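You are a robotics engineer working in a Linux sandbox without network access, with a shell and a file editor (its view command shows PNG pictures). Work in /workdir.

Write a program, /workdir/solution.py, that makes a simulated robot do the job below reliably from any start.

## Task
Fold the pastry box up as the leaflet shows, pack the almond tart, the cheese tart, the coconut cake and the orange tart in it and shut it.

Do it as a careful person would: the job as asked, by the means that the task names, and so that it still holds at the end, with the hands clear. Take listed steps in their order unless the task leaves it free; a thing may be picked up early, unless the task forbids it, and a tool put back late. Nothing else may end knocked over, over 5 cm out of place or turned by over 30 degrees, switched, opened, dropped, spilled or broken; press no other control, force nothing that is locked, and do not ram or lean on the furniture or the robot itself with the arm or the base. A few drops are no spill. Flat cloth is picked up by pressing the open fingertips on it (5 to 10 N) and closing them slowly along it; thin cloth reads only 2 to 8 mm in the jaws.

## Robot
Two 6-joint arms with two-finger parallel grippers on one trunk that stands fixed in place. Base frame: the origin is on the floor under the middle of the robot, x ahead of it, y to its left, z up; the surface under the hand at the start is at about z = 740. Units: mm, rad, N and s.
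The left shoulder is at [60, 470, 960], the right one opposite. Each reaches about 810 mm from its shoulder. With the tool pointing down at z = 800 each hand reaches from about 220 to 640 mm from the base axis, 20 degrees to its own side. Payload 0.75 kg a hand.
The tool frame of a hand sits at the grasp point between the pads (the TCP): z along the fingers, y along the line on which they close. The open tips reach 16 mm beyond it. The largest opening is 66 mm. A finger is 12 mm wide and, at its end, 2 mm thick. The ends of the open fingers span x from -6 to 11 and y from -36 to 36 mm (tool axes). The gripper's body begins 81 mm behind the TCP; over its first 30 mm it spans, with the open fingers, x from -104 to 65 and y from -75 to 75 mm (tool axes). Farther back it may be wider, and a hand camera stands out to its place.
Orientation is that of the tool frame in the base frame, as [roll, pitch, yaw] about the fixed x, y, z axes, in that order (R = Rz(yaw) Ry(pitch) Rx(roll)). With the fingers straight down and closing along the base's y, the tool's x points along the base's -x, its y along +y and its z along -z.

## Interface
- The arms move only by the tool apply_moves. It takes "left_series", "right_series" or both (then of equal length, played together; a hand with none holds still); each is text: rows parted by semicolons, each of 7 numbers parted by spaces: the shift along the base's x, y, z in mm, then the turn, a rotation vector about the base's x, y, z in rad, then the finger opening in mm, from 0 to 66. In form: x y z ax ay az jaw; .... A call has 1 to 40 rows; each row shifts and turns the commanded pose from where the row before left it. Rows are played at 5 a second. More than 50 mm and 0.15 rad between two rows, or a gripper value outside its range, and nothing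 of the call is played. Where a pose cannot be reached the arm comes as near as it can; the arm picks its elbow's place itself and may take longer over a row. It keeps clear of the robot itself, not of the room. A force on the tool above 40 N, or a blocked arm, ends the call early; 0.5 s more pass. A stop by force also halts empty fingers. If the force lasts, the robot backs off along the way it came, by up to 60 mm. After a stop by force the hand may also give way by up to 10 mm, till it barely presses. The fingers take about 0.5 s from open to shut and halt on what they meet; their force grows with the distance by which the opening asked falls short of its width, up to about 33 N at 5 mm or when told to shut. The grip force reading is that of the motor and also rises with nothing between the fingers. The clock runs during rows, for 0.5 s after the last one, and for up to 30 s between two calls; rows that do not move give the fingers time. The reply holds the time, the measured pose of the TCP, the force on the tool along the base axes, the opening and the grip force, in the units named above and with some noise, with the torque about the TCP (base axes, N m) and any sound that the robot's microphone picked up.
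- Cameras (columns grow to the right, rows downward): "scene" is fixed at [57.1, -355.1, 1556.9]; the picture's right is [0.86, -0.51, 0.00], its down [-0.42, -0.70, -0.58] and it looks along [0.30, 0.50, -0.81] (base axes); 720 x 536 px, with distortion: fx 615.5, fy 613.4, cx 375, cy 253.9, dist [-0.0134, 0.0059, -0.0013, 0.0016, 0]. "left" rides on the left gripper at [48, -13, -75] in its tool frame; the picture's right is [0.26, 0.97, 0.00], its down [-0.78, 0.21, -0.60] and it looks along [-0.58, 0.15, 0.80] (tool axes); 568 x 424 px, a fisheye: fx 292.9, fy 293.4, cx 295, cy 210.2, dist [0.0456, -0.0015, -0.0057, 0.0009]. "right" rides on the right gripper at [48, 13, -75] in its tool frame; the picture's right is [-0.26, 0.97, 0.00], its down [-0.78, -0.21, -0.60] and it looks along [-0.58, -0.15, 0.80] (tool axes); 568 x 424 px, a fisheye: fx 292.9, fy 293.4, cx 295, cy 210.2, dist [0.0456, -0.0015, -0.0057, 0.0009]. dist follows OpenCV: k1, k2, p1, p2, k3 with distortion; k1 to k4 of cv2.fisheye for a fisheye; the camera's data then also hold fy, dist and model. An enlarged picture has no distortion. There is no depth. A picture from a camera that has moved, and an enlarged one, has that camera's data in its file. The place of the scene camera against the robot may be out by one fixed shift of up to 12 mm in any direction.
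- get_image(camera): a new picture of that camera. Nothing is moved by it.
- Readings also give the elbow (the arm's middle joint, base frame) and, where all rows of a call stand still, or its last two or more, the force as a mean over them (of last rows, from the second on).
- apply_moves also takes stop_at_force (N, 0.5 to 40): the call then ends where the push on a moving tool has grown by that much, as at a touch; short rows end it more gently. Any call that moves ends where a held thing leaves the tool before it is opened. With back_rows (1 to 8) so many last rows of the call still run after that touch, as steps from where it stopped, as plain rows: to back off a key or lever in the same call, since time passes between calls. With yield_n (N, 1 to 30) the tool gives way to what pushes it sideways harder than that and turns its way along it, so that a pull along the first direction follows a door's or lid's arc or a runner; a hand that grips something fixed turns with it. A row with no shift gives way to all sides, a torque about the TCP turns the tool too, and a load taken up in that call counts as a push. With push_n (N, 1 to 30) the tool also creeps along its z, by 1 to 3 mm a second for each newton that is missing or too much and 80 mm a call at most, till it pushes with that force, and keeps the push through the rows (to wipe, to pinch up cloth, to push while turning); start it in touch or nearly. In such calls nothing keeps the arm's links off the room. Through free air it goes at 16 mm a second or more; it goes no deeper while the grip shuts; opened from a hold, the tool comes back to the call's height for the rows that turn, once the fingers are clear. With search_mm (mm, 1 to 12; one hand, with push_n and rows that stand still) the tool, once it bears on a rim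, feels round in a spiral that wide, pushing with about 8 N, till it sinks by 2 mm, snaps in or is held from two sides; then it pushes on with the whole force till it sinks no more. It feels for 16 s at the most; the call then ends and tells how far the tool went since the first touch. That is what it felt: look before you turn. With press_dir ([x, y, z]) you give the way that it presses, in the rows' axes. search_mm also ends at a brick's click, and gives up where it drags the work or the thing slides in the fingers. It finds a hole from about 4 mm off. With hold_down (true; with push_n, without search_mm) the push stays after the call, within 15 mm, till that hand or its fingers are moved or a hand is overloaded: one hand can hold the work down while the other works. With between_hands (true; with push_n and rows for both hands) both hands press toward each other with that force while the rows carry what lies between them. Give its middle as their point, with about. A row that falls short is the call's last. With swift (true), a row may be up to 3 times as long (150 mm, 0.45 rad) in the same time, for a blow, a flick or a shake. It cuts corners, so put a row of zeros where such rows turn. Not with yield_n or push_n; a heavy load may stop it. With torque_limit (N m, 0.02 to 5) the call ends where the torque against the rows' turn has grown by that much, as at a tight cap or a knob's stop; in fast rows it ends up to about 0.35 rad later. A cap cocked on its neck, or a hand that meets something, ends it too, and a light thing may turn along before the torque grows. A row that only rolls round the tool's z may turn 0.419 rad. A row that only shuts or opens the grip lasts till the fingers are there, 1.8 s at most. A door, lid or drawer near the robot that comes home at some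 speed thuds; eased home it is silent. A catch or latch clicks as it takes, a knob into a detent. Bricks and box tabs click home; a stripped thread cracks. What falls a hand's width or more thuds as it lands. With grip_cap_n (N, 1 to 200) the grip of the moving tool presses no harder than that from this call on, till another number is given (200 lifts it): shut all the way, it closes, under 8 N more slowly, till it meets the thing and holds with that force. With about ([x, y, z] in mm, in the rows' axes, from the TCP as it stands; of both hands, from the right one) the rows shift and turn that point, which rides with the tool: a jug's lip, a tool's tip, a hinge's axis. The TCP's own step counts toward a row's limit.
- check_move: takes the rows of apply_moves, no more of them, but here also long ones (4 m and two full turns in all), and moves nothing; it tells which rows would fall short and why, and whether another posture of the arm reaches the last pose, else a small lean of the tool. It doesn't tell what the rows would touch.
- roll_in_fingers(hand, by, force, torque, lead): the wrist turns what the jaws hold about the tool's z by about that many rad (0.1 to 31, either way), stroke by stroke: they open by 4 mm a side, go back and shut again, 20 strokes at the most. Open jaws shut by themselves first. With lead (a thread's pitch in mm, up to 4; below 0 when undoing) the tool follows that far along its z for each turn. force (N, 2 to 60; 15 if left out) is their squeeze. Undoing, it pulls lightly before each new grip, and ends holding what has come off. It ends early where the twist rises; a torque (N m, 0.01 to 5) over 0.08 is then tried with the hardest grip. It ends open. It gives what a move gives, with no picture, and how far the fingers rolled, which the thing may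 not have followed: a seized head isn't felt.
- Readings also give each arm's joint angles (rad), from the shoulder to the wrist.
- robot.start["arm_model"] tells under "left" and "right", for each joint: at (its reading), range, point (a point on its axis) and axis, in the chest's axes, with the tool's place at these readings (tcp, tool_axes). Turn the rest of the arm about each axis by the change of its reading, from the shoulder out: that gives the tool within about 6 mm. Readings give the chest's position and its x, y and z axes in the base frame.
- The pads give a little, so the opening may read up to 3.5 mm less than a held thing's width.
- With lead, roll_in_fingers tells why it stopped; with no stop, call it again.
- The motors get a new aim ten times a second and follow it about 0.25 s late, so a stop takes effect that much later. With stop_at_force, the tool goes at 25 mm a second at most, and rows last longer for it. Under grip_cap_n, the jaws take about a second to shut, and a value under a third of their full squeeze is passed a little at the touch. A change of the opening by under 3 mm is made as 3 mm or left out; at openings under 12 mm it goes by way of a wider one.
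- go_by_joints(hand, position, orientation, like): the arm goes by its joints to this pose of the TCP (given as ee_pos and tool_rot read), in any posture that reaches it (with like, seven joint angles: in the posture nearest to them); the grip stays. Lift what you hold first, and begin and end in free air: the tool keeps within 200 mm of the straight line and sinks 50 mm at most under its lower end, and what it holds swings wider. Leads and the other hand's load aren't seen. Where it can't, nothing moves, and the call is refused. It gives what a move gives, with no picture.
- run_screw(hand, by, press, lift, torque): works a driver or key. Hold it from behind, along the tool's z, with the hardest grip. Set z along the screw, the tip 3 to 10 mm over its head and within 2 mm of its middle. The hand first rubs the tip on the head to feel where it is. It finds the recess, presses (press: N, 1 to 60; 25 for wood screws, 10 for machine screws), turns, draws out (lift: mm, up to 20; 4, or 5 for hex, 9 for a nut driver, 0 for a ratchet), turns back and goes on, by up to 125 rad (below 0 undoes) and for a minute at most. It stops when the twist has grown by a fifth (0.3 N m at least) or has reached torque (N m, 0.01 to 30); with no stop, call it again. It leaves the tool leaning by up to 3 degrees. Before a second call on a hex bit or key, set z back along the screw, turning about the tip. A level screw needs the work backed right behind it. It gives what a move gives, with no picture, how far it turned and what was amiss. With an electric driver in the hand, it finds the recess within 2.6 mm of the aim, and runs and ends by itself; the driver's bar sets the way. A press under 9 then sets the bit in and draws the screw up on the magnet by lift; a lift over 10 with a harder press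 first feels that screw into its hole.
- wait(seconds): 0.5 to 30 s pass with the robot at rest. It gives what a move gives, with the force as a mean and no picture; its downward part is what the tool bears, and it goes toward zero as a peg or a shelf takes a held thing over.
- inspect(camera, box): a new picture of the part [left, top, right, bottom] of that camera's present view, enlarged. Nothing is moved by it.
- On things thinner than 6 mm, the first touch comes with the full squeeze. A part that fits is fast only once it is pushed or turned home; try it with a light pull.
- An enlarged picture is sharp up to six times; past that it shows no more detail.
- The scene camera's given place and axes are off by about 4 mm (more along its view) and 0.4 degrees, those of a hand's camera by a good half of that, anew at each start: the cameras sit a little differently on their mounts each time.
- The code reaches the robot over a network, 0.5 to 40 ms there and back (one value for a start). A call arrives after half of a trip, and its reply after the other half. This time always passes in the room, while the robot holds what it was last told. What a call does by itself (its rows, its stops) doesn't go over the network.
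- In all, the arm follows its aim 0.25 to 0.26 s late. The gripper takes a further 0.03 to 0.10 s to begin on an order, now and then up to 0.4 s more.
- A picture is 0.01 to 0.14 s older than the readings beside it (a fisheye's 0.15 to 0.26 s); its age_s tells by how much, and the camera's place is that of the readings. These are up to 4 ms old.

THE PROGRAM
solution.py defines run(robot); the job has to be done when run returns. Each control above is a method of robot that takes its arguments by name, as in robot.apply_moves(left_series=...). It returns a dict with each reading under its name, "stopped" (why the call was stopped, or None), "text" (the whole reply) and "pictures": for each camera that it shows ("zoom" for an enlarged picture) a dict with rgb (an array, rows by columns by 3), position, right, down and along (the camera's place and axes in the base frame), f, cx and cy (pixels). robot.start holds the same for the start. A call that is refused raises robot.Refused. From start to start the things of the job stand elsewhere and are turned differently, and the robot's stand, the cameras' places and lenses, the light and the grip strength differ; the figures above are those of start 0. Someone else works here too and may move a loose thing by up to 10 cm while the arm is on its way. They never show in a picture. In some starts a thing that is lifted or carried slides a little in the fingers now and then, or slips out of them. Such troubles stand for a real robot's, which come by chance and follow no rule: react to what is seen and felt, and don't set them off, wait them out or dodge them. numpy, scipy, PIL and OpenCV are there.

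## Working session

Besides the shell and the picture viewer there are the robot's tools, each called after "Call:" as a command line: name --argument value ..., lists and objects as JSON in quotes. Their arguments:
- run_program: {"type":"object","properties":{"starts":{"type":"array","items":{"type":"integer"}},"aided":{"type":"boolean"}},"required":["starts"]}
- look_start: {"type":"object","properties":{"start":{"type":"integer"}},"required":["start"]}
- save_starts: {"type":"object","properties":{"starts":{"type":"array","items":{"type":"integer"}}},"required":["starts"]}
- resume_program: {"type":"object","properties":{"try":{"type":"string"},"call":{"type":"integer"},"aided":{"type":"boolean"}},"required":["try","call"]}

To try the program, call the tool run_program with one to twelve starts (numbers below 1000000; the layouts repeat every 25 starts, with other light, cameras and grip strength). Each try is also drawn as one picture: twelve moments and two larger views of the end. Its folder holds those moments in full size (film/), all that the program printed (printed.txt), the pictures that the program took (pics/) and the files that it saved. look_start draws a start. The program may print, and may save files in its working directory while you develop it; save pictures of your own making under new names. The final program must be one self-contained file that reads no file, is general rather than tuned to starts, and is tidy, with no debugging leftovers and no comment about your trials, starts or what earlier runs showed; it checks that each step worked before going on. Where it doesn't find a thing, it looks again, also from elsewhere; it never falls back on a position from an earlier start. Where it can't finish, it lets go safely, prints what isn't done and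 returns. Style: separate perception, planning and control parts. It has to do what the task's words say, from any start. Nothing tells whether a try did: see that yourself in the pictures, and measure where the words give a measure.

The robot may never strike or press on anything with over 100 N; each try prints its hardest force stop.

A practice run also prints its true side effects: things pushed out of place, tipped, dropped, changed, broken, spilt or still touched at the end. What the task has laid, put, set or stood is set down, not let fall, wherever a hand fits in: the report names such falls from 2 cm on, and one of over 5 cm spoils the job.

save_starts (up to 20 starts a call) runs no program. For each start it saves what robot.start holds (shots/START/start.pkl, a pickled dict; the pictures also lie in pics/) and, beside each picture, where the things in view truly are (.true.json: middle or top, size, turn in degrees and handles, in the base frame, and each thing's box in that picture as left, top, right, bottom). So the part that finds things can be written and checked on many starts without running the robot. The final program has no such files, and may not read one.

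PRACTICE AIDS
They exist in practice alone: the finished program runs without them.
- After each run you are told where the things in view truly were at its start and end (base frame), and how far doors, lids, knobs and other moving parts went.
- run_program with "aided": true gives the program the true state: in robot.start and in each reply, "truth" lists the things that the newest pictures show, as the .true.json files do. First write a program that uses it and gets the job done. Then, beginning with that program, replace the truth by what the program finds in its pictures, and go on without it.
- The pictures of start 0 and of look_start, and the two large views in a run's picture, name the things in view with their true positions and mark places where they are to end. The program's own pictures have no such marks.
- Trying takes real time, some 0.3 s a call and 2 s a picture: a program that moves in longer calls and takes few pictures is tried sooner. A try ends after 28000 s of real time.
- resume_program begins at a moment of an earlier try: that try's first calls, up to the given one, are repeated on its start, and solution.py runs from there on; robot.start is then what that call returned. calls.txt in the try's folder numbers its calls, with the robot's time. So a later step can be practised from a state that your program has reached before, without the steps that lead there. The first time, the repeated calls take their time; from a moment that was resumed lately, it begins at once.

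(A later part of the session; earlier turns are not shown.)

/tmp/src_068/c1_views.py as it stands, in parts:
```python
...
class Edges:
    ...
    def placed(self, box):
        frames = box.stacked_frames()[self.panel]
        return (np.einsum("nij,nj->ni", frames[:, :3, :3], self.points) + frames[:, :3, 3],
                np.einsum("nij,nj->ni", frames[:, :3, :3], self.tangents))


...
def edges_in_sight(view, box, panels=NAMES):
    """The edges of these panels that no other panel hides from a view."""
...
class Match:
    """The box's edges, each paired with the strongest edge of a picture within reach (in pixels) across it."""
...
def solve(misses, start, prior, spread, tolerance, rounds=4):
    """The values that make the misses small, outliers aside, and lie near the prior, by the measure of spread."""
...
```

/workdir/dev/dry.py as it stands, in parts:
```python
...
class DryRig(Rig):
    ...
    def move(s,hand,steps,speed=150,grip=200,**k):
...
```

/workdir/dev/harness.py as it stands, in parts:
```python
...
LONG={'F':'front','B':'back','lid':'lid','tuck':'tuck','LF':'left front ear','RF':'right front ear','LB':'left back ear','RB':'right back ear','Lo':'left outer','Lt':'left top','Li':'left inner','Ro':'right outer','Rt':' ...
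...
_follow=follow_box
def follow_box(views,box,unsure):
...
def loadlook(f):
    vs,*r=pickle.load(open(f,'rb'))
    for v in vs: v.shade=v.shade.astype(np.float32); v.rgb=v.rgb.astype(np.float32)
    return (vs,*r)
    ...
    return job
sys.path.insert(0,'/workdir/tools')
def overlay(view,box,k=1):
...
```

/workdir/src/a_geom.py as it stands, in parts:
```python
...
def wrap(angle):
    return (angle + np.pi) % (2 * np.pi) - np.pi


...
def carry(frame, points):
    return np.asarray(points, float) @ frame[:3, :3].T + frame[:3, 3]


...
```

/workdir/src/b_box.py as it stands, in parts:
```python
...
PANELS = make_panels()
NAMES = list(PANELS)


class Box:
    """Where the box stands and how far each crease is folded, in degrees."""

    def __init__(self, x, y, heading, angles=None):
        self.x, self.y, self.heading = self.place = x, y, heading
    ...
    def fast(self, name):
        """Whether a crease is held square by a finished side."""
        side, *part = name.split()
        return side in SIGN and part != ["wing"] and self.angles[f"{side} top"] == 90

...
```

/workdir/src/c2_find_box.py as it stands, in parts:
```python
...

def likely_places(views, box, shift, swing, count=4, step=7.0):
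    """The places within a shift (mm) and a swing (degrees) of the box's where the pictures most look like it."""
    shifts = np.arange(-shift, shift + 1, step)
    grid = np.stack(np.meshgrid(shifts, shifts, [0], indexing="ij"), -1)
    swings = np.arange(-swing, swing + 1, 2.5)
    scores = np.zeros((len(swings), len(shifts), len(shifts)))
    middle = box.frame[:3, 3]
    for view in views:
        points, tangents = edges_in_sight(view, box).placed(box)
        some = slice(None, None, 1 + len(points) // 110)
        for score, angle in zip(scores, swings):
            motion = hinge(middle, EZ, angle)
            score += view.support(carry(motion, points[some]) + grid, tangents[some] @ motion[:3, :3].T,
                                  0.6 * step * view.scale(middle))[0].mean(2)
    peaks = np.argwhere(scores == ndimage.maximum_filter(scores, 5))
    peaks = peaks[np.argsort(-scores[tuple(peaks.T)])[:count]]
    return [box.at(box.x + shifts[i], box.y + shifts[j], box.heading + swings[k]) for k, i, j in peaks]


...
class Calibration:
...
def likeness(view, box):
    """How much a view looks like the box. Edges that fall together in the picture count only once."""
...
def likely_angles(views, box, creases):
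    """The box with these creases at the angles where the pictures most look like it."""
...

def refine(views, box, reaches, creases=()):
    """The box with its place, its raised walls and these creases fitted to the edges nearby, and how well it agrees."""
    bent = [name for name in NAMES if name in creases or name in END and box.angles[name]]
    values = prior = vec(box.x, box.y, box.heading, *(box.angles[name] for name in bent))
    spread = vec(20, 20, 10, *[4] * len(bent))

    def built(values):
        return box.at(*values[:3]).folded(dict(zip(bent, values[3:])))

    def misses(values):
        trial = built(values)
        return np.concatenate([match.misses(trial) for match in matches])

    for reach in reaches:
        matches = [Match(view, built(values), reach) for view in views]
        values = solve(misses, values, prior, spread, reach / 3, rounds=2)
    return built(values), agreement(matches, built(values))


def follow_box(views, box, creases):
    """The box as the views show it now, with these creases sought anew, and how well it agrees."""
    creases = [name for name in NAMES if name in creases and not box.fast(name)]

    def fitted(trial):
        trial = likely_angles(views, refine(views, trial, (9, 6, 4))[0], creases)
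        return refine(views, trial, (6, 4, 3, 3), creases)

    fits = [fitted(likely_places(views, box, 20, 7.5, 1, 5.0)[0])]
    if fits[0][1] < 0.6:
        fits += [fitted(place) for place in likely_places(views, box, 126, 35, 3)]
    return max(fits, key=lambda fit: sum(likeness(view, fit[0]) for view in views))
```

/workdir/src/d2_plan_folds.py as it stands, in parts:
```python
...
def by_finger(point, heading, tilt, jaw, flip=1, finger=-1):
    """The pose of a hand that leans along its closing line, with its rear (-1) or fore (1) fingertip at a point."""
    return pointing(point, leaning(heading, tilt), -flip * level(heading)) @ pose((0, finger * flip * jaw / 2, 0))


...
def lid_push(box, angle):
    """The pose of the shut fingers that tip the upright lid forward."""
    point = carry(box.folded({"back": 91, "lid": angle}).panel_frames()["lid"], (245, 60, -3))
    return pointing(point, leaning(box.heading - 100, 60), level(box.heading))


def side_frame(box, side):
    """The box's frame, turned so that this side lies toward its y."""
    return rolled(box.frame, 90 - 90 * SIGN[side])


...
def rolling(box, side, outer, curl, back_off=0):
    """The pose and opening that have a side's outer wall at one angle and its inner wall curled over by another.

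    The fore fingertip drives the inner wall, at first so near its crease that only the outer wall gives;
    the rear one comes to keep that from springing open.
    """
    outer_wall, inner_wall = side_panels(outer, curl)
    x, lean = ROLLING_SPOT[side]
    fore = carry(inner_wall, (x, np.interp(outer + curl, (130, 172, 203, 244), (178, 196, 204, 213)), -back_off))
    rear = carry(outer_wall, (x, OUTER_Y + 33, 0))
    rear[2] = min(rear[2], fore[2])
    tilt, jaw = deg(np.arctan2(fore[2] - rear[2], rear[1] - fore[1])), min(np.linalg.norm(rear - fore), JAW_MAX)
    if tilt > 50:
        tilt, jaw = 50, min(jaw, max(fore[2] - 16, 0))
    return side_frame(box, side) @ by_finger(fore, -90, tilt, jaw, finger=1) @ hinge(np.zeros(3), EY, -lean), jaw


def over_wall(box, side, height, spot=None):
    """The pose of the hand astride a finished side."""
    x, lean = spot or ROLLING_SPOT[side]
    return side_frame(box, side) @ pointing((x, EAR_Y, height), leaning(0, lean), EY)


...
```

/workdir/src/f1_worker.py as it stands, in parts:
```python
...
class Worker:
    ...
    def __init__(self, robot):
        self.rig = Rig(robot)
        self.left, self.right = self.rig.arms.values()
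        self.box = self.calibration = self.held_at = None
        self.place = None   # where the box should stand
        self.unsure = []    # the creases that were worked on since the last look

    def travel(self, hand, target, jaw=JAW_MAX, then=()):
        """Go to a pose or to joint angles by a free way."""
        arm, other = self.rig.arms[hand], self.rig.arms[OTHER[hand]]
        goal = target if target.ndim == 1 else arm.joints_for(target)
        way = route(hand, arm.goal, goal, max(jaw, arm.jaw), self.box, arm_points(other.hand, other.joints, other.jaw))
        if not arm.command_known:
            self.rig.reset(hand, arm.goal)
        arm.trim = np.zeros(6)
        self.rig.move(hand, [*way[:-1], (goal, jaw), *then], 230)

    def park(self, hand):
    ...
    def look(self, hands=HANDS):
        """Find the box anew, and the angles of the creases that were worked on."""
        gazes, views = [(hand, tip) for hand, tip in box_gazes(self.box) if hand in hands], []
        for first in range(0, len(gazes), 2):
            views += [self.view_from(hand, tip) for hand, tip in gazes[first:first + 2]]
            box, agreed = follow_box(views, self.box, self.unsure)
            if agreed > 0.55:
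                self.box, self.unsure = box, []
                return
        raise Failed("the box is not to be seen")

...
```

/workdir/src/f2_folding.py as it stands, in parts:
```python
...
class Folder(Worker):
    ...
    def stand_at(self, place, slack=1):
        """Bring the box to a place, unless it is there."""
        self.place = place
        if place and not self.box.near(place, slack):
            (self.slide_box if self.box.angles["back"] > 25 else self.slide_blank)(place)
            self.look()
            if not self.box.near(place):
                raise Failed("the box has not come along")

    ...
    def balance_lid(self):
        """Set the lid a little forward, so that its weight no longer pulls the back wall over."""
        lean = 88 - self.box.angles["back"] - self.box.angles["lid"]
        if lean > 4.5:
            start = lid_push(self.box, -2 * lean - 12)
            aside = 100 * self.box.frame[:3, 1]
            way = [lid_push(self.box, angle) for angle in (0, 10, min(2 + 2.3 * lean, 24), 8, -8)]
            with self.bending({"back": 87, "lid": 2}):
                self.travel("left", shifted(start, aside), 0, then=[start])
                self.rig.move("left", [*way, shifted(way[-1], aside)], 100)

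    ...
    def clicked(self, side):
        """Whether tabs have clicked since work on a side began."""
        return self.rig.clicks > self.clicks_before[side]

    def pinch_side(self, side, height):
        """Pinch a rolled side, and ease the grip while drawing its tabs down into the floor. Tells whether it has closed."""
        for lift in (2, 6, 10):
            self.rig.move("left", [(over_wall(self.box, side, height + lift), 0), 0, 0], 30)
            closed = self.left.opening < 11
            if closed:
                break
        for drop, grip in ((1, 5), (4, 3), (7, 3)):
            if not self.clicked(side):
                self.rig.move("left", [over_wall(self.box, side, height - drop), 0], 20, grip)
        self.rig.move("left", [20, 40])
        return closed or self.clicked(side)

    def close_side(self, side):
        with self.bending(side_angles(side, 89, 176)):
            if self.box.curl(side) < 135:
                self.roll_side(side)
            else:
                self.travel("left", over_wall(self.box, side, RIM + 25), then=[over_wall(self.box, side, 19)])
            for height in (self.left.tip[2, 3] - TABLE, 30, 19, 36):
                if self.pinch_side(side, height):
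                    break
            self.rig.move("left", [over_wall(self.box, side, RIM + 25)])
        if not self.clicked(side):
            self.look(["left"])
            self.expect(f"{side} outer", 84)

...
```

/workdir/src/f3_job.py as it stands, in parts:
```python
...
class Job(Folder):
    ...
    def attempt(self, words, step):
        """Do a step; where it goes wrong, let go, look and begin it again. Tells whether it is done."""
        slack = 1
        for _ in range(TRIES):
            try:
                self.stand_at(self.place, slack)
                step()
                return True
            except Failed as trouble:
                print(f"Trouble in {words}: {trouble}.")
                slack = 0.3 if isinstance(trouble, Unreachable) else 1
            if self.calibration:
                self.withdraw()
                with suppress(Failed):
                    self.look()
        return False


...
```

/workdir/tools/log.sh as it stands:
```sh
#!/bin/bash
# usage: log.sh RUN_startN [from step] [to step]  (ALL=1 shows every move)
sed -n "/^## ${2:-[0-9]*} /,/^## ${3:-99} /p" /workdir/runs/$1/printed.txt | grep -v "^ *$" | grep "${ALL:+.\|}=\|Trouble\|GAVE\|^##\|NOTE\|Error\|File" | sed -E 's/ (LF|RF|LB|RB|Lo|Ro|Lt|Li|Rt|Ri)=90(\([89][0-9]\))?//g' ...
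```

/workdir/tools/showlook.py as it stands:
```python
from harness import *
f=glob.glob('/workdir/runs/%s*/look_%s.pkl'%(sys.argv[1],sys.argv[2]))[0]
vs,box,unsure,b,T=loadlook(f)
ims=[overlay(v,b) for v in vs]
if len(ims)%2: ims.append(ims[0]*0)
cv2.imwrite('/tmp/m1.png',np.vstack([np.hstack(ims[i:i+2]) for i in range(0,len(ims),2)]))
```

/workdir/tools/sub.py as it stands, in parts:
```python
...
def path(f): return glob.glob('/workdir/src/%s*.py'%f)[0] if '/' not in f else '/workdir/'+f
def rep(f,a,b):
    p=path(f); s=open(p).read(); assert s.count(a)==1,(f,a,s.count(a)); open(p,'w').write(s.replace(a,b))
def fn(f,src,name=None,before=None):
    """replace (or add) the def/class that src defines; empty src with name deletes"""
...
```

```bash
cd /workdir && tools/py tools/showlook.py 073_start12 256; for s in 1 11 12; do ALL=1 W=200 tools/log.sh 073_start$s 8 9 | grep LOOK | sed 's/ R[FBoti]=[-0-9.()]*//g; s/ lid=[^ ]*//' | head -4; done
```

```text
  294 LOOK 0.61 [362.5 238.5  -4.7] [369. 264.  -5.] F=90(87) B=81(86) LF=89 LB=86 Lo=25(51) Lt=62(55) Li=62 4.1s
  307 LOOK 0.63 [366.5 244.1  -6.5] [374. 268.  -6.] F=87(85) B=79(85) LF=89 LB=86 Lo=25(51) Lt=62(55) Li=62 2.1s
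  323 LOOK 0.63 [372.1 249.   -5.8] [379. 267.  -6.] F=88(86) B=82(86) LF=10(83) LB=94(86) Lo=25(45) Lt=62(53) Li=62 1.2s
  347 LOOK 0.81 [364.6 243.8  -3.9] [368. 247.  -3.] F=89(88) B=90 LF=10(90) LB=94(90) Lo=91 Lt=82(78) Li=87(101) 3.0s
  269 LOOK 0.65 [360.7 231.   -6. ] [355. 253.  -7.] F=87 B=79(86) LF=88 LB=91(87) Lo=28(51) Lt=43(55) Li=72(62) 12.2s
  282 LOOK 0.59 [362.1 234.7  -6.5] [356. 252.  -7.] F=86(87) B=79(85) LF=88 LB=91(87) Lo=28(51) Lt=43(55) Li=72(62) 1.9s
  298 LOOK 0.67 [368.  235.5  -6.4] [361. 251.  -7.] F=86(87) B=81(86) LF=9(88) LB=95(85) Lo=28(48) Lt=43(55) Li=72(62) 1.3s
  314 LOOK 0.68 [384.4 232.1  -6.8] [378. 245.  -7.] F=86(87) B=82(86) LF=9(88) LB=96(83) Lo=28(46) Lt=43(55) Li=72(62) 1.4s
  256 LOOK 0.62 [364.9 237.5  -7.4] [367. 256.  -7.] F=90(88) B=74(84) LF=89 Lo=33(51) Lt=40 Li=63 3.5s
  268 LOOK 0.65 [363.7 239.6  -7.2] [367. 256.  -7.] F=92(88) B=75(84) LF=89 Lo=33(51) Lt=40 Li=63 0.3s
  284 LOOK 0.72 [364.6 247.3  -7. ] [367. 256.  -7.] F=91(88) B=77(82) Lo=33(44) Lt=40 Li=63 1.4s
  300 LOOK 0.76 [342.  216.8 -16. ] [342. 217. -16.] F=87(84) B=74(82) LF=84(75) LB=86(80) Lo=33 Lt=40 Li=63 1.3s
```

View /tmp/m1.png

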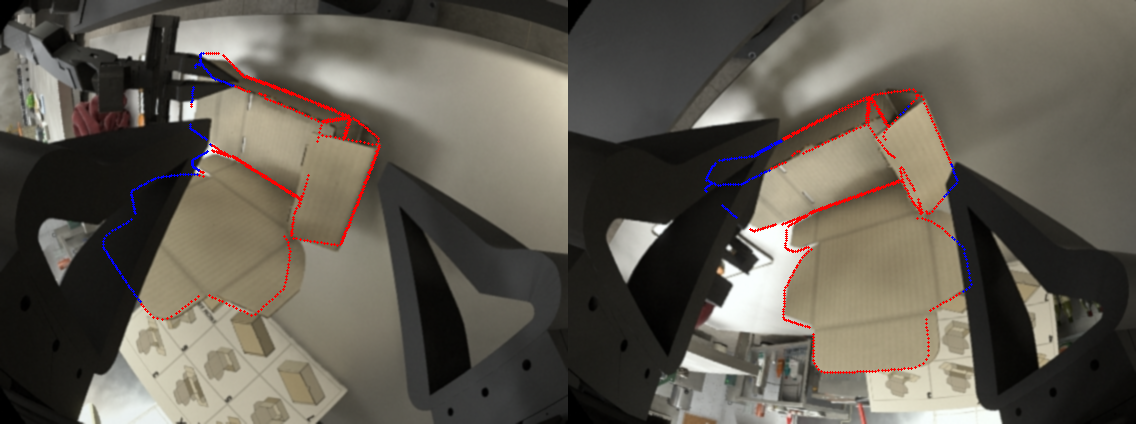

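```bash
cd /workdir && cat > /tmp/e4.py <<'E'
import sys; sys.path.insert(0,'/workdir/tools')
from sub import *
rep('c2','def likely_places(views, box, shift, swing, count=4, step=7.0):','def likely_places(views, box, shift, swing, count=4, step=7.0, panels=NAMES):')
rep('c2','''        points, tangents = edges_in_sight(view, box).placed(box)
        some =''','''        points, tangents = edges_in_sight(view, box, panels).placed(box)
        some =''')
rep('c2','def refine(views, box, reaches, creases=()):','def refine(views, box, reaches, creases=(), panels=NAMES):')
rep('c2','''        matches = [Match(view, built(values), reach) for view in views]
        values = solve(misses, values, prior, spread, reach / 3''','''        matches = [Match(view, built(values), reach, panels) for view in views]
        values = solve(misses, values, prior, spread, reach / 3''')
fn('c2','''def follow_box(views, box, creases):
    """The box as the views show it now, with these creases sought anew, and how well it agrees."""
    creases = [name for name in NAMES if name in creases and not box.fast(name)]
    sure = [name for name in NAMES if not hangs_on(name, creases)]

    def fitted(trial, panels):
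        trial = likely_angles(views, refine(views, trial, (9, 6, 4), panels=panels)[0], creases)
        return refine(views, trial, (6, 4, 3, 3), creases)

    fits = []
    for *search, panels in ((20, 7.5, 1, 5.0, NAMES), (25, 7.5, 2, 5.0, sure), (126, 35, 3, 7.0, NAMES), (126, 35, 2, 7.0, sure)):
        fits += [fitted(place, panels) for place in likely_places(views, box, *search, panels)]
        best = max(fits, key=lambda fit: sum(likeness(view, fit[0]) for view in views))
        if best[1] > 0.76:
            break
    return best
''')
rep('b','''NAMES = list(PANELS)
''','''NAMES = list(PANELS)


def hangs_on(name, creases):
    """Whether a panel moves with one of these creases."""
    return name is not None and (name in creases or hangs_on(PANELS[name].parent, creases))
''')
E
python3 /tmp/e4.py; cat > dev/lookbench2.py <<'E'
"""re-run follow_box on saved looks exactly as they were asked; report misfits against the truth"""
from harness import *
import harness as H
from multiprocessing import Pool
def one(f):
    vs,box,unsure,b0,T=loadlook(f)
    tr={n:T[k]['now'] for k,n in LONG.items() if k in T}
    box=Box(box.x,box.y,box.heading,box.angles)
    unsure=list(unsure)+[n for n,v in tr.items() if abs(v-box.angles[n])>20 and n not in unsure and n!='tuck']
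    for s in SIGN:
        if s+' outer' in unsure: unsure+=[s+' top',s+' inner']
    t=time.time(); b,a=H._follow(vs,box,unsure); t=time.time()-t
    P=T['pastry box']; p=vec(*P['centre'][:2],P['yaw']+90); d=vec(*b.place)-p; d[2]=deg(wrap(rad(d[2]))); d0=vec(b0.x,b0.y)-p[:2]
    bad={n:'%.0f(%.0f)'%(b.angles[n],v) for n,v in tr.items() if (n in unsure or n in END) and abs(b.angles[n]-v)>6 and n.split()[-1] not in('top','inner')}
    return f[14:-4],a,d,d0,bad,t
if __name__=='__main__':
    fs=sorted(sum([glob.glob('/workdir/runs/%s*/look_*.pkl'%g) for g in sys.argv[1].split(',')],[]))
    R=Pool(2).map(one,fs)
    for f,a,d,d0,bad,t in R:
        if bad or a<.7 or np.abs(d[:2]).max()>9 or abs(d[2])>2.5 or np.abs(d0).max()>9: print(f,'%.2f'%a,d,'old',d0,bad or '','%.0fs'%t)
    A=np.array([r[1] for r in R]); print(len(R),'t %.1f'%np.mean([r[5] for r in R]),'agreement pct',np.percentile(A*100,[1,5,10,25,50]))
E
timeout 570 tools/py dev/lookbench2.py 073
```

```text
073_start1/look_294 0.82 [-4.  -2.3 -0.4] old [ -6.5 -25.5]  11s
073_start1/look_307 0.87 [-5.3 -3.  -0.1] old [ -7.5 -23.9]  9s
073_start1/look_323 0.86 [-5.6 -3.9  0.4] old [ -6.9 -18. ]  11s
073_start1/look_347 0.83 [-3.7 -3.3 -0.9] old [-3.4 -3.2] {'left front ear': '99(90)'} 4s
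073_start10/look_595 0.68 [-1.4 -1.7 -1. ] old [-1.4 -1.7]  10s
073_start11/look_269 0.75 [ 7.8 -0.9  0.6] old [  5.7 -22. ]  23s
073_start11/look_282 0.77 [ 7.  -6.9  0.4] old [  6.1 -17.3] {'left outer': '42(51)'} 6s
073_start11/look_298 0.67 [  7.  -15.6   0.7] old [  7.  -15.5] {'left front ear': '13(88)', 'left back ear': '95(85)'} 9s
073_start11/look_314 0.68 [  6.4 -12.8   0.3] old [  6.4 -12.9] {'left front ear': '10(88)', 'left back ear': '96(83)'} 9s
073_start11/look_330 0.68 [  6.4 -12.4  -0.1] old [  6.4 -12.4] {'left front ear': '10(88)', 'left back ear': '96(83)'} 9s
073_start11/look_346 0.69 [  6.8 -10.6   0.1] old [  6.7 -10.8] {'left front ear': '9(88)', 'left back ear': '94(83)'} 9s
073_start12/look_256 0.84 [ 0.3 -0.2 -0.2] old [ -2.1 -18.5]  11s
073_start12/look_268 0.66 [-2.5 -9.2  0.1] old [ -3.3 -16.4]  3s
073_start12/look_284 0.73 [-2.  -6.3  0. ] old [-2.4 -8.7] {'left back ear': '93(85)'} 10s
073_start12/look_300 0.83 [-0.  -0.3 -0.2] old [ 0.  -0.2] {'left front ear': '86(75)'} 4s
148 t 2.1 agreement pct [67.4 72.1 75.6 80.  85.3]
```

```bash
cd /workdir && cat > /tmp/e5.py <<'E'
import sys; sys.path.insert(0,'/workdir/tools')
from sub import *
rep('f2','''        for drop, grip in ((1, 5), (4, 3), (7, 3)):
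            if not self.clicked(side):
                self.rig.move("left", [over_wall(self.box, side, height - drop), 0], 20, grip)
        self.rig.move("left", [20, 40])''','''        for drop, grip in ((1, 5), (4, 3), (7, 3), (12, 6)):
            if not self.clicked(side):
                self.rig.move("left", [over_wall(self.box, side, height - drop), 0], 20, grip)
        self.rig.move("left", [20, 40])''')
rep('f2','''            for height in (self.left.tip[2, 3] - TABLE, 30, 19, 36):
''','''            for height in (self.left.tip[2, 3] - TABLE, 19, 17, 21):
''')
rep('f2','''        lean = 88 - self.box.angles["back"] - self.box.angles["lid"]
        if lean > 4.5:
            start = lid_push(self.box, -2 * lean - 12)''','''        lean = 90 - self.box.angles["back"] - self.box.angles["lid"]
        if lean > 2.5:
            start = lid_push(self.box, -2 * lean - 10)''')
rep('f2','min(2 + 2.3 * lean, 24)','min(10 + 1.3 * lean, 26)')
rep('f2','{"back": 87, "lid": 2}','{"back": 90, "lid": 2}')
rep('d2','''    if tilt > 50:
        tilt, jaw = 50, min(jaw, max(fore[2] - 16, 0))
''','''    if tilt > 50 and curl > 90:
        return side_frame(box, side) @ by_finger(carry(outer_wall, (x, OUTER_Y + 50, -back_off)), -90, 48, JAW_MAX), JAW_MAX
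    if tilt > 50:
        tilt, jaw = 50, min(jaw, max(fore[2] - 16, 0))
''')
rep('d2','''    the rear one comes to keep that from springing open.
''','''    the rear one comes to keep that from springing open. If the side is curled past square, it has to raise it too.
''')
rep('f1','''        self.rig.move(hand, [*way[:-1], (goal, jaw), *then], 230)
''','''        self.rig.move(hand, [*way[:-1], (goal, jaw)], 230)
        self.rig.move(hand, then, 120)
''')
rep('f1','''        self.unsure = []    # the creases that were worked on since the last look''','''        self.unsure = []    # the creases that were worked on in the present step''')
rep('f1','''                self.box, self.unsure = box, []
''','''                self.box = box
''')
rep('f3','''        slack = 1
        for _ in range(TRIES):''','''        slack, self.unsure = 1, []
        for _ in range(TRIES):''')
rep('f3','''        self.look()
        self.unsure = ["lid", "tuck"]
''','''        self.unsure = ["lid"]
        self.look()
        self.unsure.append("tuck")
''')
E
python3 /tmp/e5.py
python3 - <<'E'
import glob,re
for d in sorted(glob.glob('/workdir/runs/07[23]*')+glob.glob('/workdir/runs/068*')):
    t=open(d+'/printed.txt').read(); pre,t=t.split('## 8')[:2]
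    seen=re.findall(r'LOOK.* B=(\d+)',pre)[-1]; b0=re.findall(r'[0-9] [lr] .* B=([0-9.]+)',pre+t.split(' l [')[0])[-1]
    m=re.search(r' l \[\S+ 1[56]\d 1[78]\d\].* B=([0-9.]+)',t)
    if m: print('seen',seen,'push %.0f'%min(2+2.3*(88-int(seen)),24),b0,'->',m[1],end='; ')
E
echo; ALL=1 W=170 tools/log.sh 073_start10 12 13 | sed 's/ [LR][FBoti]=[-0-9.()]*//g' | grep -B14 -A2 BLOCKED | cut -c1-125; grep -h BLOCKED runs/073_start10/printed.txt | cut -c100-
```

```text
seen 79 push 23 79.4 -> 91.2; seen 83 push 14 82.4 -> 89.3; seen 82 push 16 81.8 -> 86.8; seen 81 push 18 82.1 -> 90.3; seen 83 push 14 83.4 -> 91.9; seen 81 push 18 82.1 -> 91.8; seen 83 push 14 82.6 -> 89.0; seen 83 push 14 83.5 -> 90.6; seen 83 push 14 83.4 -> 88.7; seen 82 push 16 82.4 -> 88.1; seen 83 push 14 84.8 -> 91.9; seen 83 push 14 82.4 -> 88.2; seen 79 push 23 79.3 -> 87.0; seen 82 push 16 81.9 -> 91.6; seen 82 push 16 82.0 -> 88.2; seen 83 push 14 82.5 -> 91.6; seen 81 push 18 81.9 -> 88.7; 
## 12 folding the wings
  353 r [70 57 220] e[-1 3 -2] F17 j49.9 box=(362,205,742,166,0) B=89.5
  354 r [70 56 220] e[-1 2 -1] F17 j49.9 
  355 r [71 56 218] e[0 2 -3] F16 j1.9 
  357 l [68 -111 144] e[0 -1 1] F6 j51.0 
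  358 l [68 -110 142] e[1 -0 -1] F3 j1.9 
  359 l [58 -109 143] e[0 -1 -0] F12 j1.9 box=(366,206,743,166,1) Rw=21.6
  360 l [44 -147 189] e[1 -0 -1] F7 j29.9 Rw=20.2
  362 l [53 -89 147] e[-3 -20 -2] F16 j54.6 box=(389,184,742,156,0) lid=-2.9 tuck=-2.1 Rw=41.2
  363 l [53 -88 147] e[-3 -19 -2] F16 j54.6 
  364 l [53 -84 148] e[-3 -15 -2] F20 j54.7 box=(390,181,742,155,0) Rw=29.7
  365 l [49 -83 148] e[-6 -14 -1] F24 j54.8 box=(389,179,742,154,0)
  366 l [49 -81 148] e[-6 -12 -1] F25 j55.4 box=(385,176,742,152,0) Rw=31.9
  call 367 NOTE stopped in row 1 (left hand): the arm was blocked; the commanded pose is now the measured  []
  BLOCKED stopped in row 1 (left hand): the arm was blocked; the commanded pose is now the measured one [  5.4   4.5   0.  12
Trouble in folding the wings: a move ended early (stopped in row 1 (left hand): the arm was blocked; the commanded pose is no
  368 l [49 -80 149] e[1 1 0] F11 j65.4 box=(408,171,749,157,5) tuck=2.3 Rw=33.9
 one [  5.4   4.5   0.  128.3  51.6  62.5  50.2] [ 68.6  33.5   0.   71.4   7.1  22.4 -11.1] [1.9, -1.6, -1.0] [0.08, -0.23, 0.18]
```

```bash
cd /workdir && wc -l src/*.py && cat solution.py && cat dev/harness.py
```

```text
  185 src/a_geom.py
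  107 src/b_box.py
  178 src/c1_views.py
  198 src/c2_find_box.py
   70 src/c3_find_pastries.py
  146 src/d1_plan.py
  230 src/d2_plan_folds.py
  101 src/d3_plan_packing.py
  194 src/e_control.py
  142 src/f1_worker.py
  288 src/f2_folding.py
  243 src/f3_job.py
 2082 total
import sys; sys.path.insert(0,'/workdir/dev')
from harness import *
@guarded
def run(robot):
    job=drive(robot)
"""dev harness: loads src/*.py into one namespace, wraps robot for logging, truth and checkpoints"""
import glob,pickle,os,sys,time,copy,traceback
for _f in sorted(glob.glob((os.environ.get('SRC') or '/workdir/src')+'/*.py')): exec(compile(open(_f).read(),_f,'exec'),globals())
np.set_printoptions(precision=1,suppress=True,linewidth=200)
SHORT={'front wall':'F','back wall':'B','lid':'lid','tuck flap':'tuck','left front ear':'LF','right front ear':'RF','left back ear':'LB','right back ear':'RB','left outer wall':'Lo','left wall top':'Lt','left inner wall':'Li','right outer wall':'Ro','right wall top':'Rt','right inner wall':'Ri','left lid wing':'Lw','right lid wing':'Rw'}
LONG={'F':'front','B':'back','lid':'lid','tuck':'tuck','LF':'left front ear','RF':'right front ear','LB':'left back ear','RB':'right back ear','Lo':'left outer','Lt':'left top','Li':'left inner','Ro':'right outer','Rt':'right top','Ri':'right inner','Lw':'left wing','Rw':'right wing'}
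Arm.command_known=True; Arm.grip=200; Rig.clicks=0
DEV={'verbose':0,'job':None,'shown':{}}
class Spy:
    def __init__(s,robot,n=0):
        s.r=robot; s.start=robot.start; s.Refused=robot.Refused; s.n=n; s.T={}; s.fresh=set(); s.note(robot.start)
    def note(s,r):
        if 'truth' in r:
            s.fresh=set()
            for t in r['truth']: k=t['name'].replace('pastry box ',''); k=SHORT.get(k,k); s.T[k]=t; s.fresh.add(k)
    def __getattr__(s,name):
        if name.startswith('__'): raise AttributeError(name)
        def f(**kw):
            r=getattr(s.r,name)(**kw); s.n+=1; s.note(r); s.last=r
            if name in('apply_moves','go_by_joints','wait'):
                extra=[l[:170] for l in r['text'].split('\n') if not l.startswith(('time','left_','right_','chest','stop','left joints','right joints')) or re.search('click|thud|sound|heard',l)]
                if r['stopped'] or extra: print('  call',s.n,'NOTE',str(r['stopped'])[:90],extra)
                if r['stopped'] and 'blocked' in r['stopped']: print('  BLOCKED',r['stopped'],deg(r['left_joint angles']),deg(r['right_joint angles']),r['left_contact_force'],r['left_ft_torque'])
            return r
        return f
    def changes(s):
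        b=s.T.get('pastry box')
        if not b: return ''
        now={'box':(*[int(x) for x in b['centre']],int(b['yaw']+90),int(b['tilt'])),**{k:s.T[k]['now'] for k in LONG if k in s.T},**{k[:3]:(*[int(x) for x in t['centre']],int(t.get('tilt') or 0)) for k,t in s.T.items() if k in PASTRIES}}; old=DEV['shown']
        ch={k:v for k,v in now.items() if np.abs(np.subtract(v,old.get(k,0))).max()>1.2}; old.update(ch)
        return ' '.join('%s=%s'%(k,str(v).replace(' ','')) for k,v in ch.items())
def note(job,*a): print('   ',job.rig.robot.n,*a)
def state(rig,hand,tag=''):
    a=rig.arms[hand]; B=DEV['job'].box.frame; f=lambda v: ' '.join('%.0f'%x for x in v)
    print(' ',rig.robot.n,tag+hand[0],'[%s] e[%s] F%.0f j%.1f'%(f(carry(inverse(B),a.tip[:3,3])),f(B[:3,:3].T@(a.tip-a.aim)[:3,3]),np.linalg.norm(a.force),a.opening),rig.robot.changes())
def wrapm(cls,name,after):
    old=getattr(cls,name)
    def f(self,*a,**k):
        r=old(self,*a,**k); after(self,r,*a,**k); return r
    setattr(cls,name,f)
LAG=[]
def _moved(rig,r,hand,*a,**k):
    m=rig.arms[hand]; LAG.append((hand,sys._getframe(2).f_code.co_name,rig.robot.n,m.goal.copy(),m.joints,m.trim.copy(),m.direction.copy(),m.force.copy()))
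    if DEV['verbose'] and sys._getframe(2).f_code.co_name not in('travel','held_down'): state(rig,hand)
wrapm(Rig,'move',_moved)
wrapm(Rig,'wait',lambda rig,r,s: DEV['verbose'] and s>.6 and state(rig,'left','wait '))
_follow=follow_box
def follow_box(views,box,unsure):
    t=time.time(); b,a=_follow(views,box,unsure); job=DEV['job']
    if job and '/runs/' in os.getcwd():
        s=job.rig.robot; T=s.T; tb=T.get('pastry box')
        print(' ',s.n,'LOOK %.2f'%a,vec(*b.place),vec(*tb['centre'][:2],tb['yaw']+90) if tb else '',' '.join('%s=%.0f%s'%(k,b.angles[n],'(%.0f)'%T[k]['now'] if k in T and abs(T[k]['now']-b.angles[n])>1.5 else '') for k,n in LONG.items() if abs(b.angles[n])>1.5 or k in T and abs(T[k]['now'])>2),'%.1fs'%(time.time()-t))
        vs=[copy.copy(v) for v in views]
        for v in vs: v.maps={}; v.rgb=v.rgb.astype(np.uint8); v.shade=v.shade.astype(np.float16)
        pickle.dump((vs,box,unsure,b,dict(T)),open('look_%03d.pkl'%s.n,'wb'))
    return b,a
def loadlook(f):
    vs,*r=pickle.load(open(f,'rb'))
    for v in vs: v.shade=v.shade.astype(np.float32); v.rgb=v.rgb.astype(np.float32)
    return (vs,*r)
def snap(job,X=(0,0,40),half=150):
    p=job.scene; c=np.array([p['right'],p['down'],p['along']])@(carry(job.box.frame,X)-p['position']); u,v=p['f']*c[0]/c[2]+p['cx'],p['f']*c[1]/c[2]+p['cy']; h=half*p['f']/c[2]
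    job.rig.robot.inspect(camera='scene',box=[int(x) for x in (max(0,u-h*4/3),max(0,v-h),min(719,u+h*4/3),min(535,v+h))])
def checkpoint(job,name):
    r=job.rig.robot; job.rig.robot=None; pickle.dump((job,r.n,r.T),open('ck_%s.pkl'%name,'wb')); job.rig.robot=r; pickle.dump(LAG,open('lag.pkl','wb')); print('== ck',name,'call',r.n,'t',job.rig.time)
def restore(robot,run,name):
    job,n,T=pickle.load(open(glob.glob('/workdir/runs/%s*/ck_%s.pkl'%(run,name))[0],'rb')); s=Spy(robot,n); s.T={**T,**s.T}
    job.rig.robot=s; DEV['job']=job; job.__dict__.setdefault('clicks_before',{}); return job
def guarded(f):
    def run(robot):
        try: f(robot)
        except Exception: print(''.join(l for l in traceback.format_exc().splitlines(True) if '^^' not in l and 'harness.py' not in l and 'r=old' not in l)[-700:])
        print(' '*3000)
    return run
def drive(robot,run=None,first=0,last=99,verbose=1):
    """run steps first..last-1, from checkpoint `first` of a run"""
    if run: job=restore(robot,run,first)
    else: job=DEV['job']=Job(Spy(robot)); job.scene={k:v for k,v in robot.start['pictures']['scene'].items() if k!='rgb'}
    for i,(name,step) in list(enumerate(job.steps()))[first:last]:
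        DEV['verbose']=verbose and i>=verbose; print('##',i,name)
        if not job.attempt(name,step): print('GAVE UP'); break
        checkpoint(job,i+1)
    DEV['verbose']=1
    return job
sys.path.insert(0,'/workdir/tools')
def overlay(view,box,k=1):
    v=cv2.resize(view.rgb[:,:,::-1].astype(np.uint8),None,fx=k,fy=k).copy()
    for a in view.project(edges_in_sight(view,box).placed(box)[0]):
        if np.abs(a).max()<3000: cv2.circle(v,tuple(np.rint((a+.5)*k-.5).astype(int).tolist()),1,(255,0,0) if view.blind[view.cells(a)] else (0,0,255),-1)
    return v
def loadview(png,job=None):
    """a View from a saved picture, placed by a job's calibration"""
    import json
    d=json.load(open(png[:-4]+'.json')); d['rgb']=cv2.imread(png)[:,:,::-1]; hand=png[:-4].split('_')[-1]
    v=View(d,hand)
    if job:
        s=SIGN[hand]; cam=pose((48,-13*s,-75),np.column_stack([unit((.26*s,.97,0)),unit((-.78,.21*s,-.6)),unit((-.58,.15*s,.8))]))
        u,_,w=np.linalg.svd(cam[:3,:3]); cam[:3,:3]=u@w
        v.joints=backward(hand,v.read@inverse(cam)@TCP_TO_TIP); job.calibration.place(v)
    return v
def loadjob(d,n): return pickle.load(open('%s/ck_%s.pkl'%(d,n),'rb'))[0]
```

```bash
cd /workdir && cat src/f1_worker.py
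```

```text
# ---------------------------------------------------------------------------
# Control: looking at the box, getting about it and holding it
# ---------------------------------------------------------------------------

HOLDING_FORCE = 18


class Worker:
    """The rig together with what it knows of itself and of the box."""

    def __init__(self, robot):
        self.rig = Rig(robot)
        self.left, self.right = self.rig.arms.values()
        self.box = self.calibration = self.held_at = None
        self.place = None   # where the box should stand
        self.unsure = []    # the creases that were worked on in the present step

    def travel(self, hand, target, jaw=JAW_MAX, then=()):
        """Go to a pose or to joint angles by a free way."""
        arm, other = self.rig.arms[hand], self.rig.arms[OTHER[hand]]
        goal = target if target.ndim == 1 else arm.joints_for(target)
        way = route(hand, arm.goal, goal, max(jaw, arm.jaw), self.box, arm_points(other.hand, other.joints, other.jaw))
        if not arm.command_known:
            self.rig.reset(hand, arm.goal)
        arm.trim = np.zeros(6)
        self.rig.move(hand, [*way[:-1], (goal, jaw)], 230)
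        self.rig.move(hand, then, 120)

    def park(self, hand):
        self.travel(hand, PARKED[hand])

    def withdraw(self):
        """Let go of the box with both hands, wherever they are, and take them away from it."""
        near = [arm for arm in (self.left, self.right) if gaps(arm_points(arm.hand, arm.joints, arm.jaw), self.box).min() < 40]
        for arm in near:
            arm.trim = np.zeros(6)
            with suppress(Failed):
                self.rig.move(arm.hand, [arm.joints, min(arm.opening + 30, JAW_MAX)])
            for _ in range(3):
                with suppress(Failed):
                    self.rig.move(arm.hand, [shifted(drawn_back(arm.aim, 22), 5 * EZ)], 80)
        for hand in HANDS:
            with suppress(Failed):
                self.park(hand)

    def view(self, hand):
        return self.calibration.place(self.rig.picture(hand))

    def view_from(self, hand, tip):
        self.travel(hand, tip)
        return self.view(hand)

    def find_blank(self):
        for camera in ("scene", *HANDS):
            view, guess = self.rig.picture(camera), Box(345, 200, 0)
            if fit_view(view, guess, 190, 55):
                frame = view.read @ inverse(view.frame) @ guess.frame
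                return Box(*frame[:2, 3], deg(np.arctan2(frame[1, 0], frame[0, 0])))
        return None

    def calibrate(self):
        """Find the flat blank, and learn from it where the hands truly are."""
        self.box = self.find_blank()
        for hand in HANDS:
            self.rig.reset(hand, PARKED[hand])
        self.box = self.box or self.find_blank()
        if self.box is None:
            raise Failed("the flat box is not to be seen")
        views = []
        for hand in HANDS[::-1]:
            for spec in CALIBRATION_GAZES[hand]:
                self.travel(hand, gaze(hand, carry(self.box.frame, (30, 0, 0)), *spec))
                view = self.rig.picture(hand)
                views += [view] * bool(fit_view(view, self.box, 70, 12.5))
                view.maps.clear()
            self.park(hand)
            if sum(view.camera == hand for view in views) < 4:
                raise Failed(f"the {hand} hand's camera does not find the flat box")
        calibration, self.box, agreed = calibrate(views, self.box)
        if np.sort(agreed)[2] < 0.55:
            raise Failed("the pictures of the flat box disagree")
        self.calibration = calibration
        for hand in HANDS:
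            self.rig.arms[hand].calibrate(calibration.offsets[hand])

    def look(self, hands=HANDS):
        """Find the box anew, and the angles of the creases that were worked on."""
        gazes, views = [(hand, tip) for hand, tip in box_gazes(self.box) if hand in hands], []
        for first in range(0, len(gazes), 2):
            views += [self.view_from(hand, tip) for hand, tip in gazes[first:first + 2]]
            box, agreed = follow_box(views, self.box, self.unsure)
            if agreed > 0.55:
                self.box = box
                return
        raise Failed("the box is not to be seen")

    @contextmanager
    def bending(self, angles):
        """Work on some creases, which should end at about these angles."""
        self.unsure += [name for name in angles if name not in self.unsure]
        yield
        self.box = self.box.folded(angles)

    def expect(self, name, low, high=180):
        if not low <= self.box.angles[name] <= high:
            raise Failed(f"the crease of the {name} stands at {self.box.angles[name]:.0f} degrees")

    def pinch(self, hand="left"):
        self.rig.move(hand, [0, 0])
        if not 0.7 < self.rig.arms[hand].opening < 14:
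            raise Failed("the fingers have missed the card")

    def take(self, hand, grip, jaw=50):
        self.travel(hand, drawn_back(grip, 58), jaw)
        self.rig.move(hand, [grip], 100)
        self.rig.settle(hand, within=3)
        self.pinch(hand)

    def let_go(self, hand, jaw=30):
        self.rig.move(hand, [jaw, drawn_back(self.rig.arms[hand].aim, 62)])

    def press_down(self, tip):
        self.rig.move("right", [tip, self.right.bearing(tip, -HOLDING_FORCE * EZ)], 60)

    def follow_holder(self):
        """Shift the box by as much as the hand that holds it has given way."""
        self.box = self.box.at(*self.right.tip[:2, 3] - self.held_at, self.box.heading)

    @contextmanager
    def held_down(self, by_front=False):
        """Keep the box still with the right hand, on its flat right side or by its front wall."""
        tip, jaw = (front_grip(self.box), 36) if by_front else (holding_down(self.box, HOLDING_FORCE), JAW_MAX)
        self.travel("right", shifted(tip, 80 * EZ), jaw, then=[shifted(tip, 12 * EZ)])
        if by_front:
            self.rig.move("right", [tip], 60)
            self.pinch("right")
        self.held_at = self.right.tip[:2, 3] - self.box.place[:2]
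        self.press_down(tip)
        yield
        self.rig.move("right", [self.right.joints_for(tip), jaw], 80)
        self.rig.move("right", [shifted(tip, 80 * EZ)])
        self.park("right")
```

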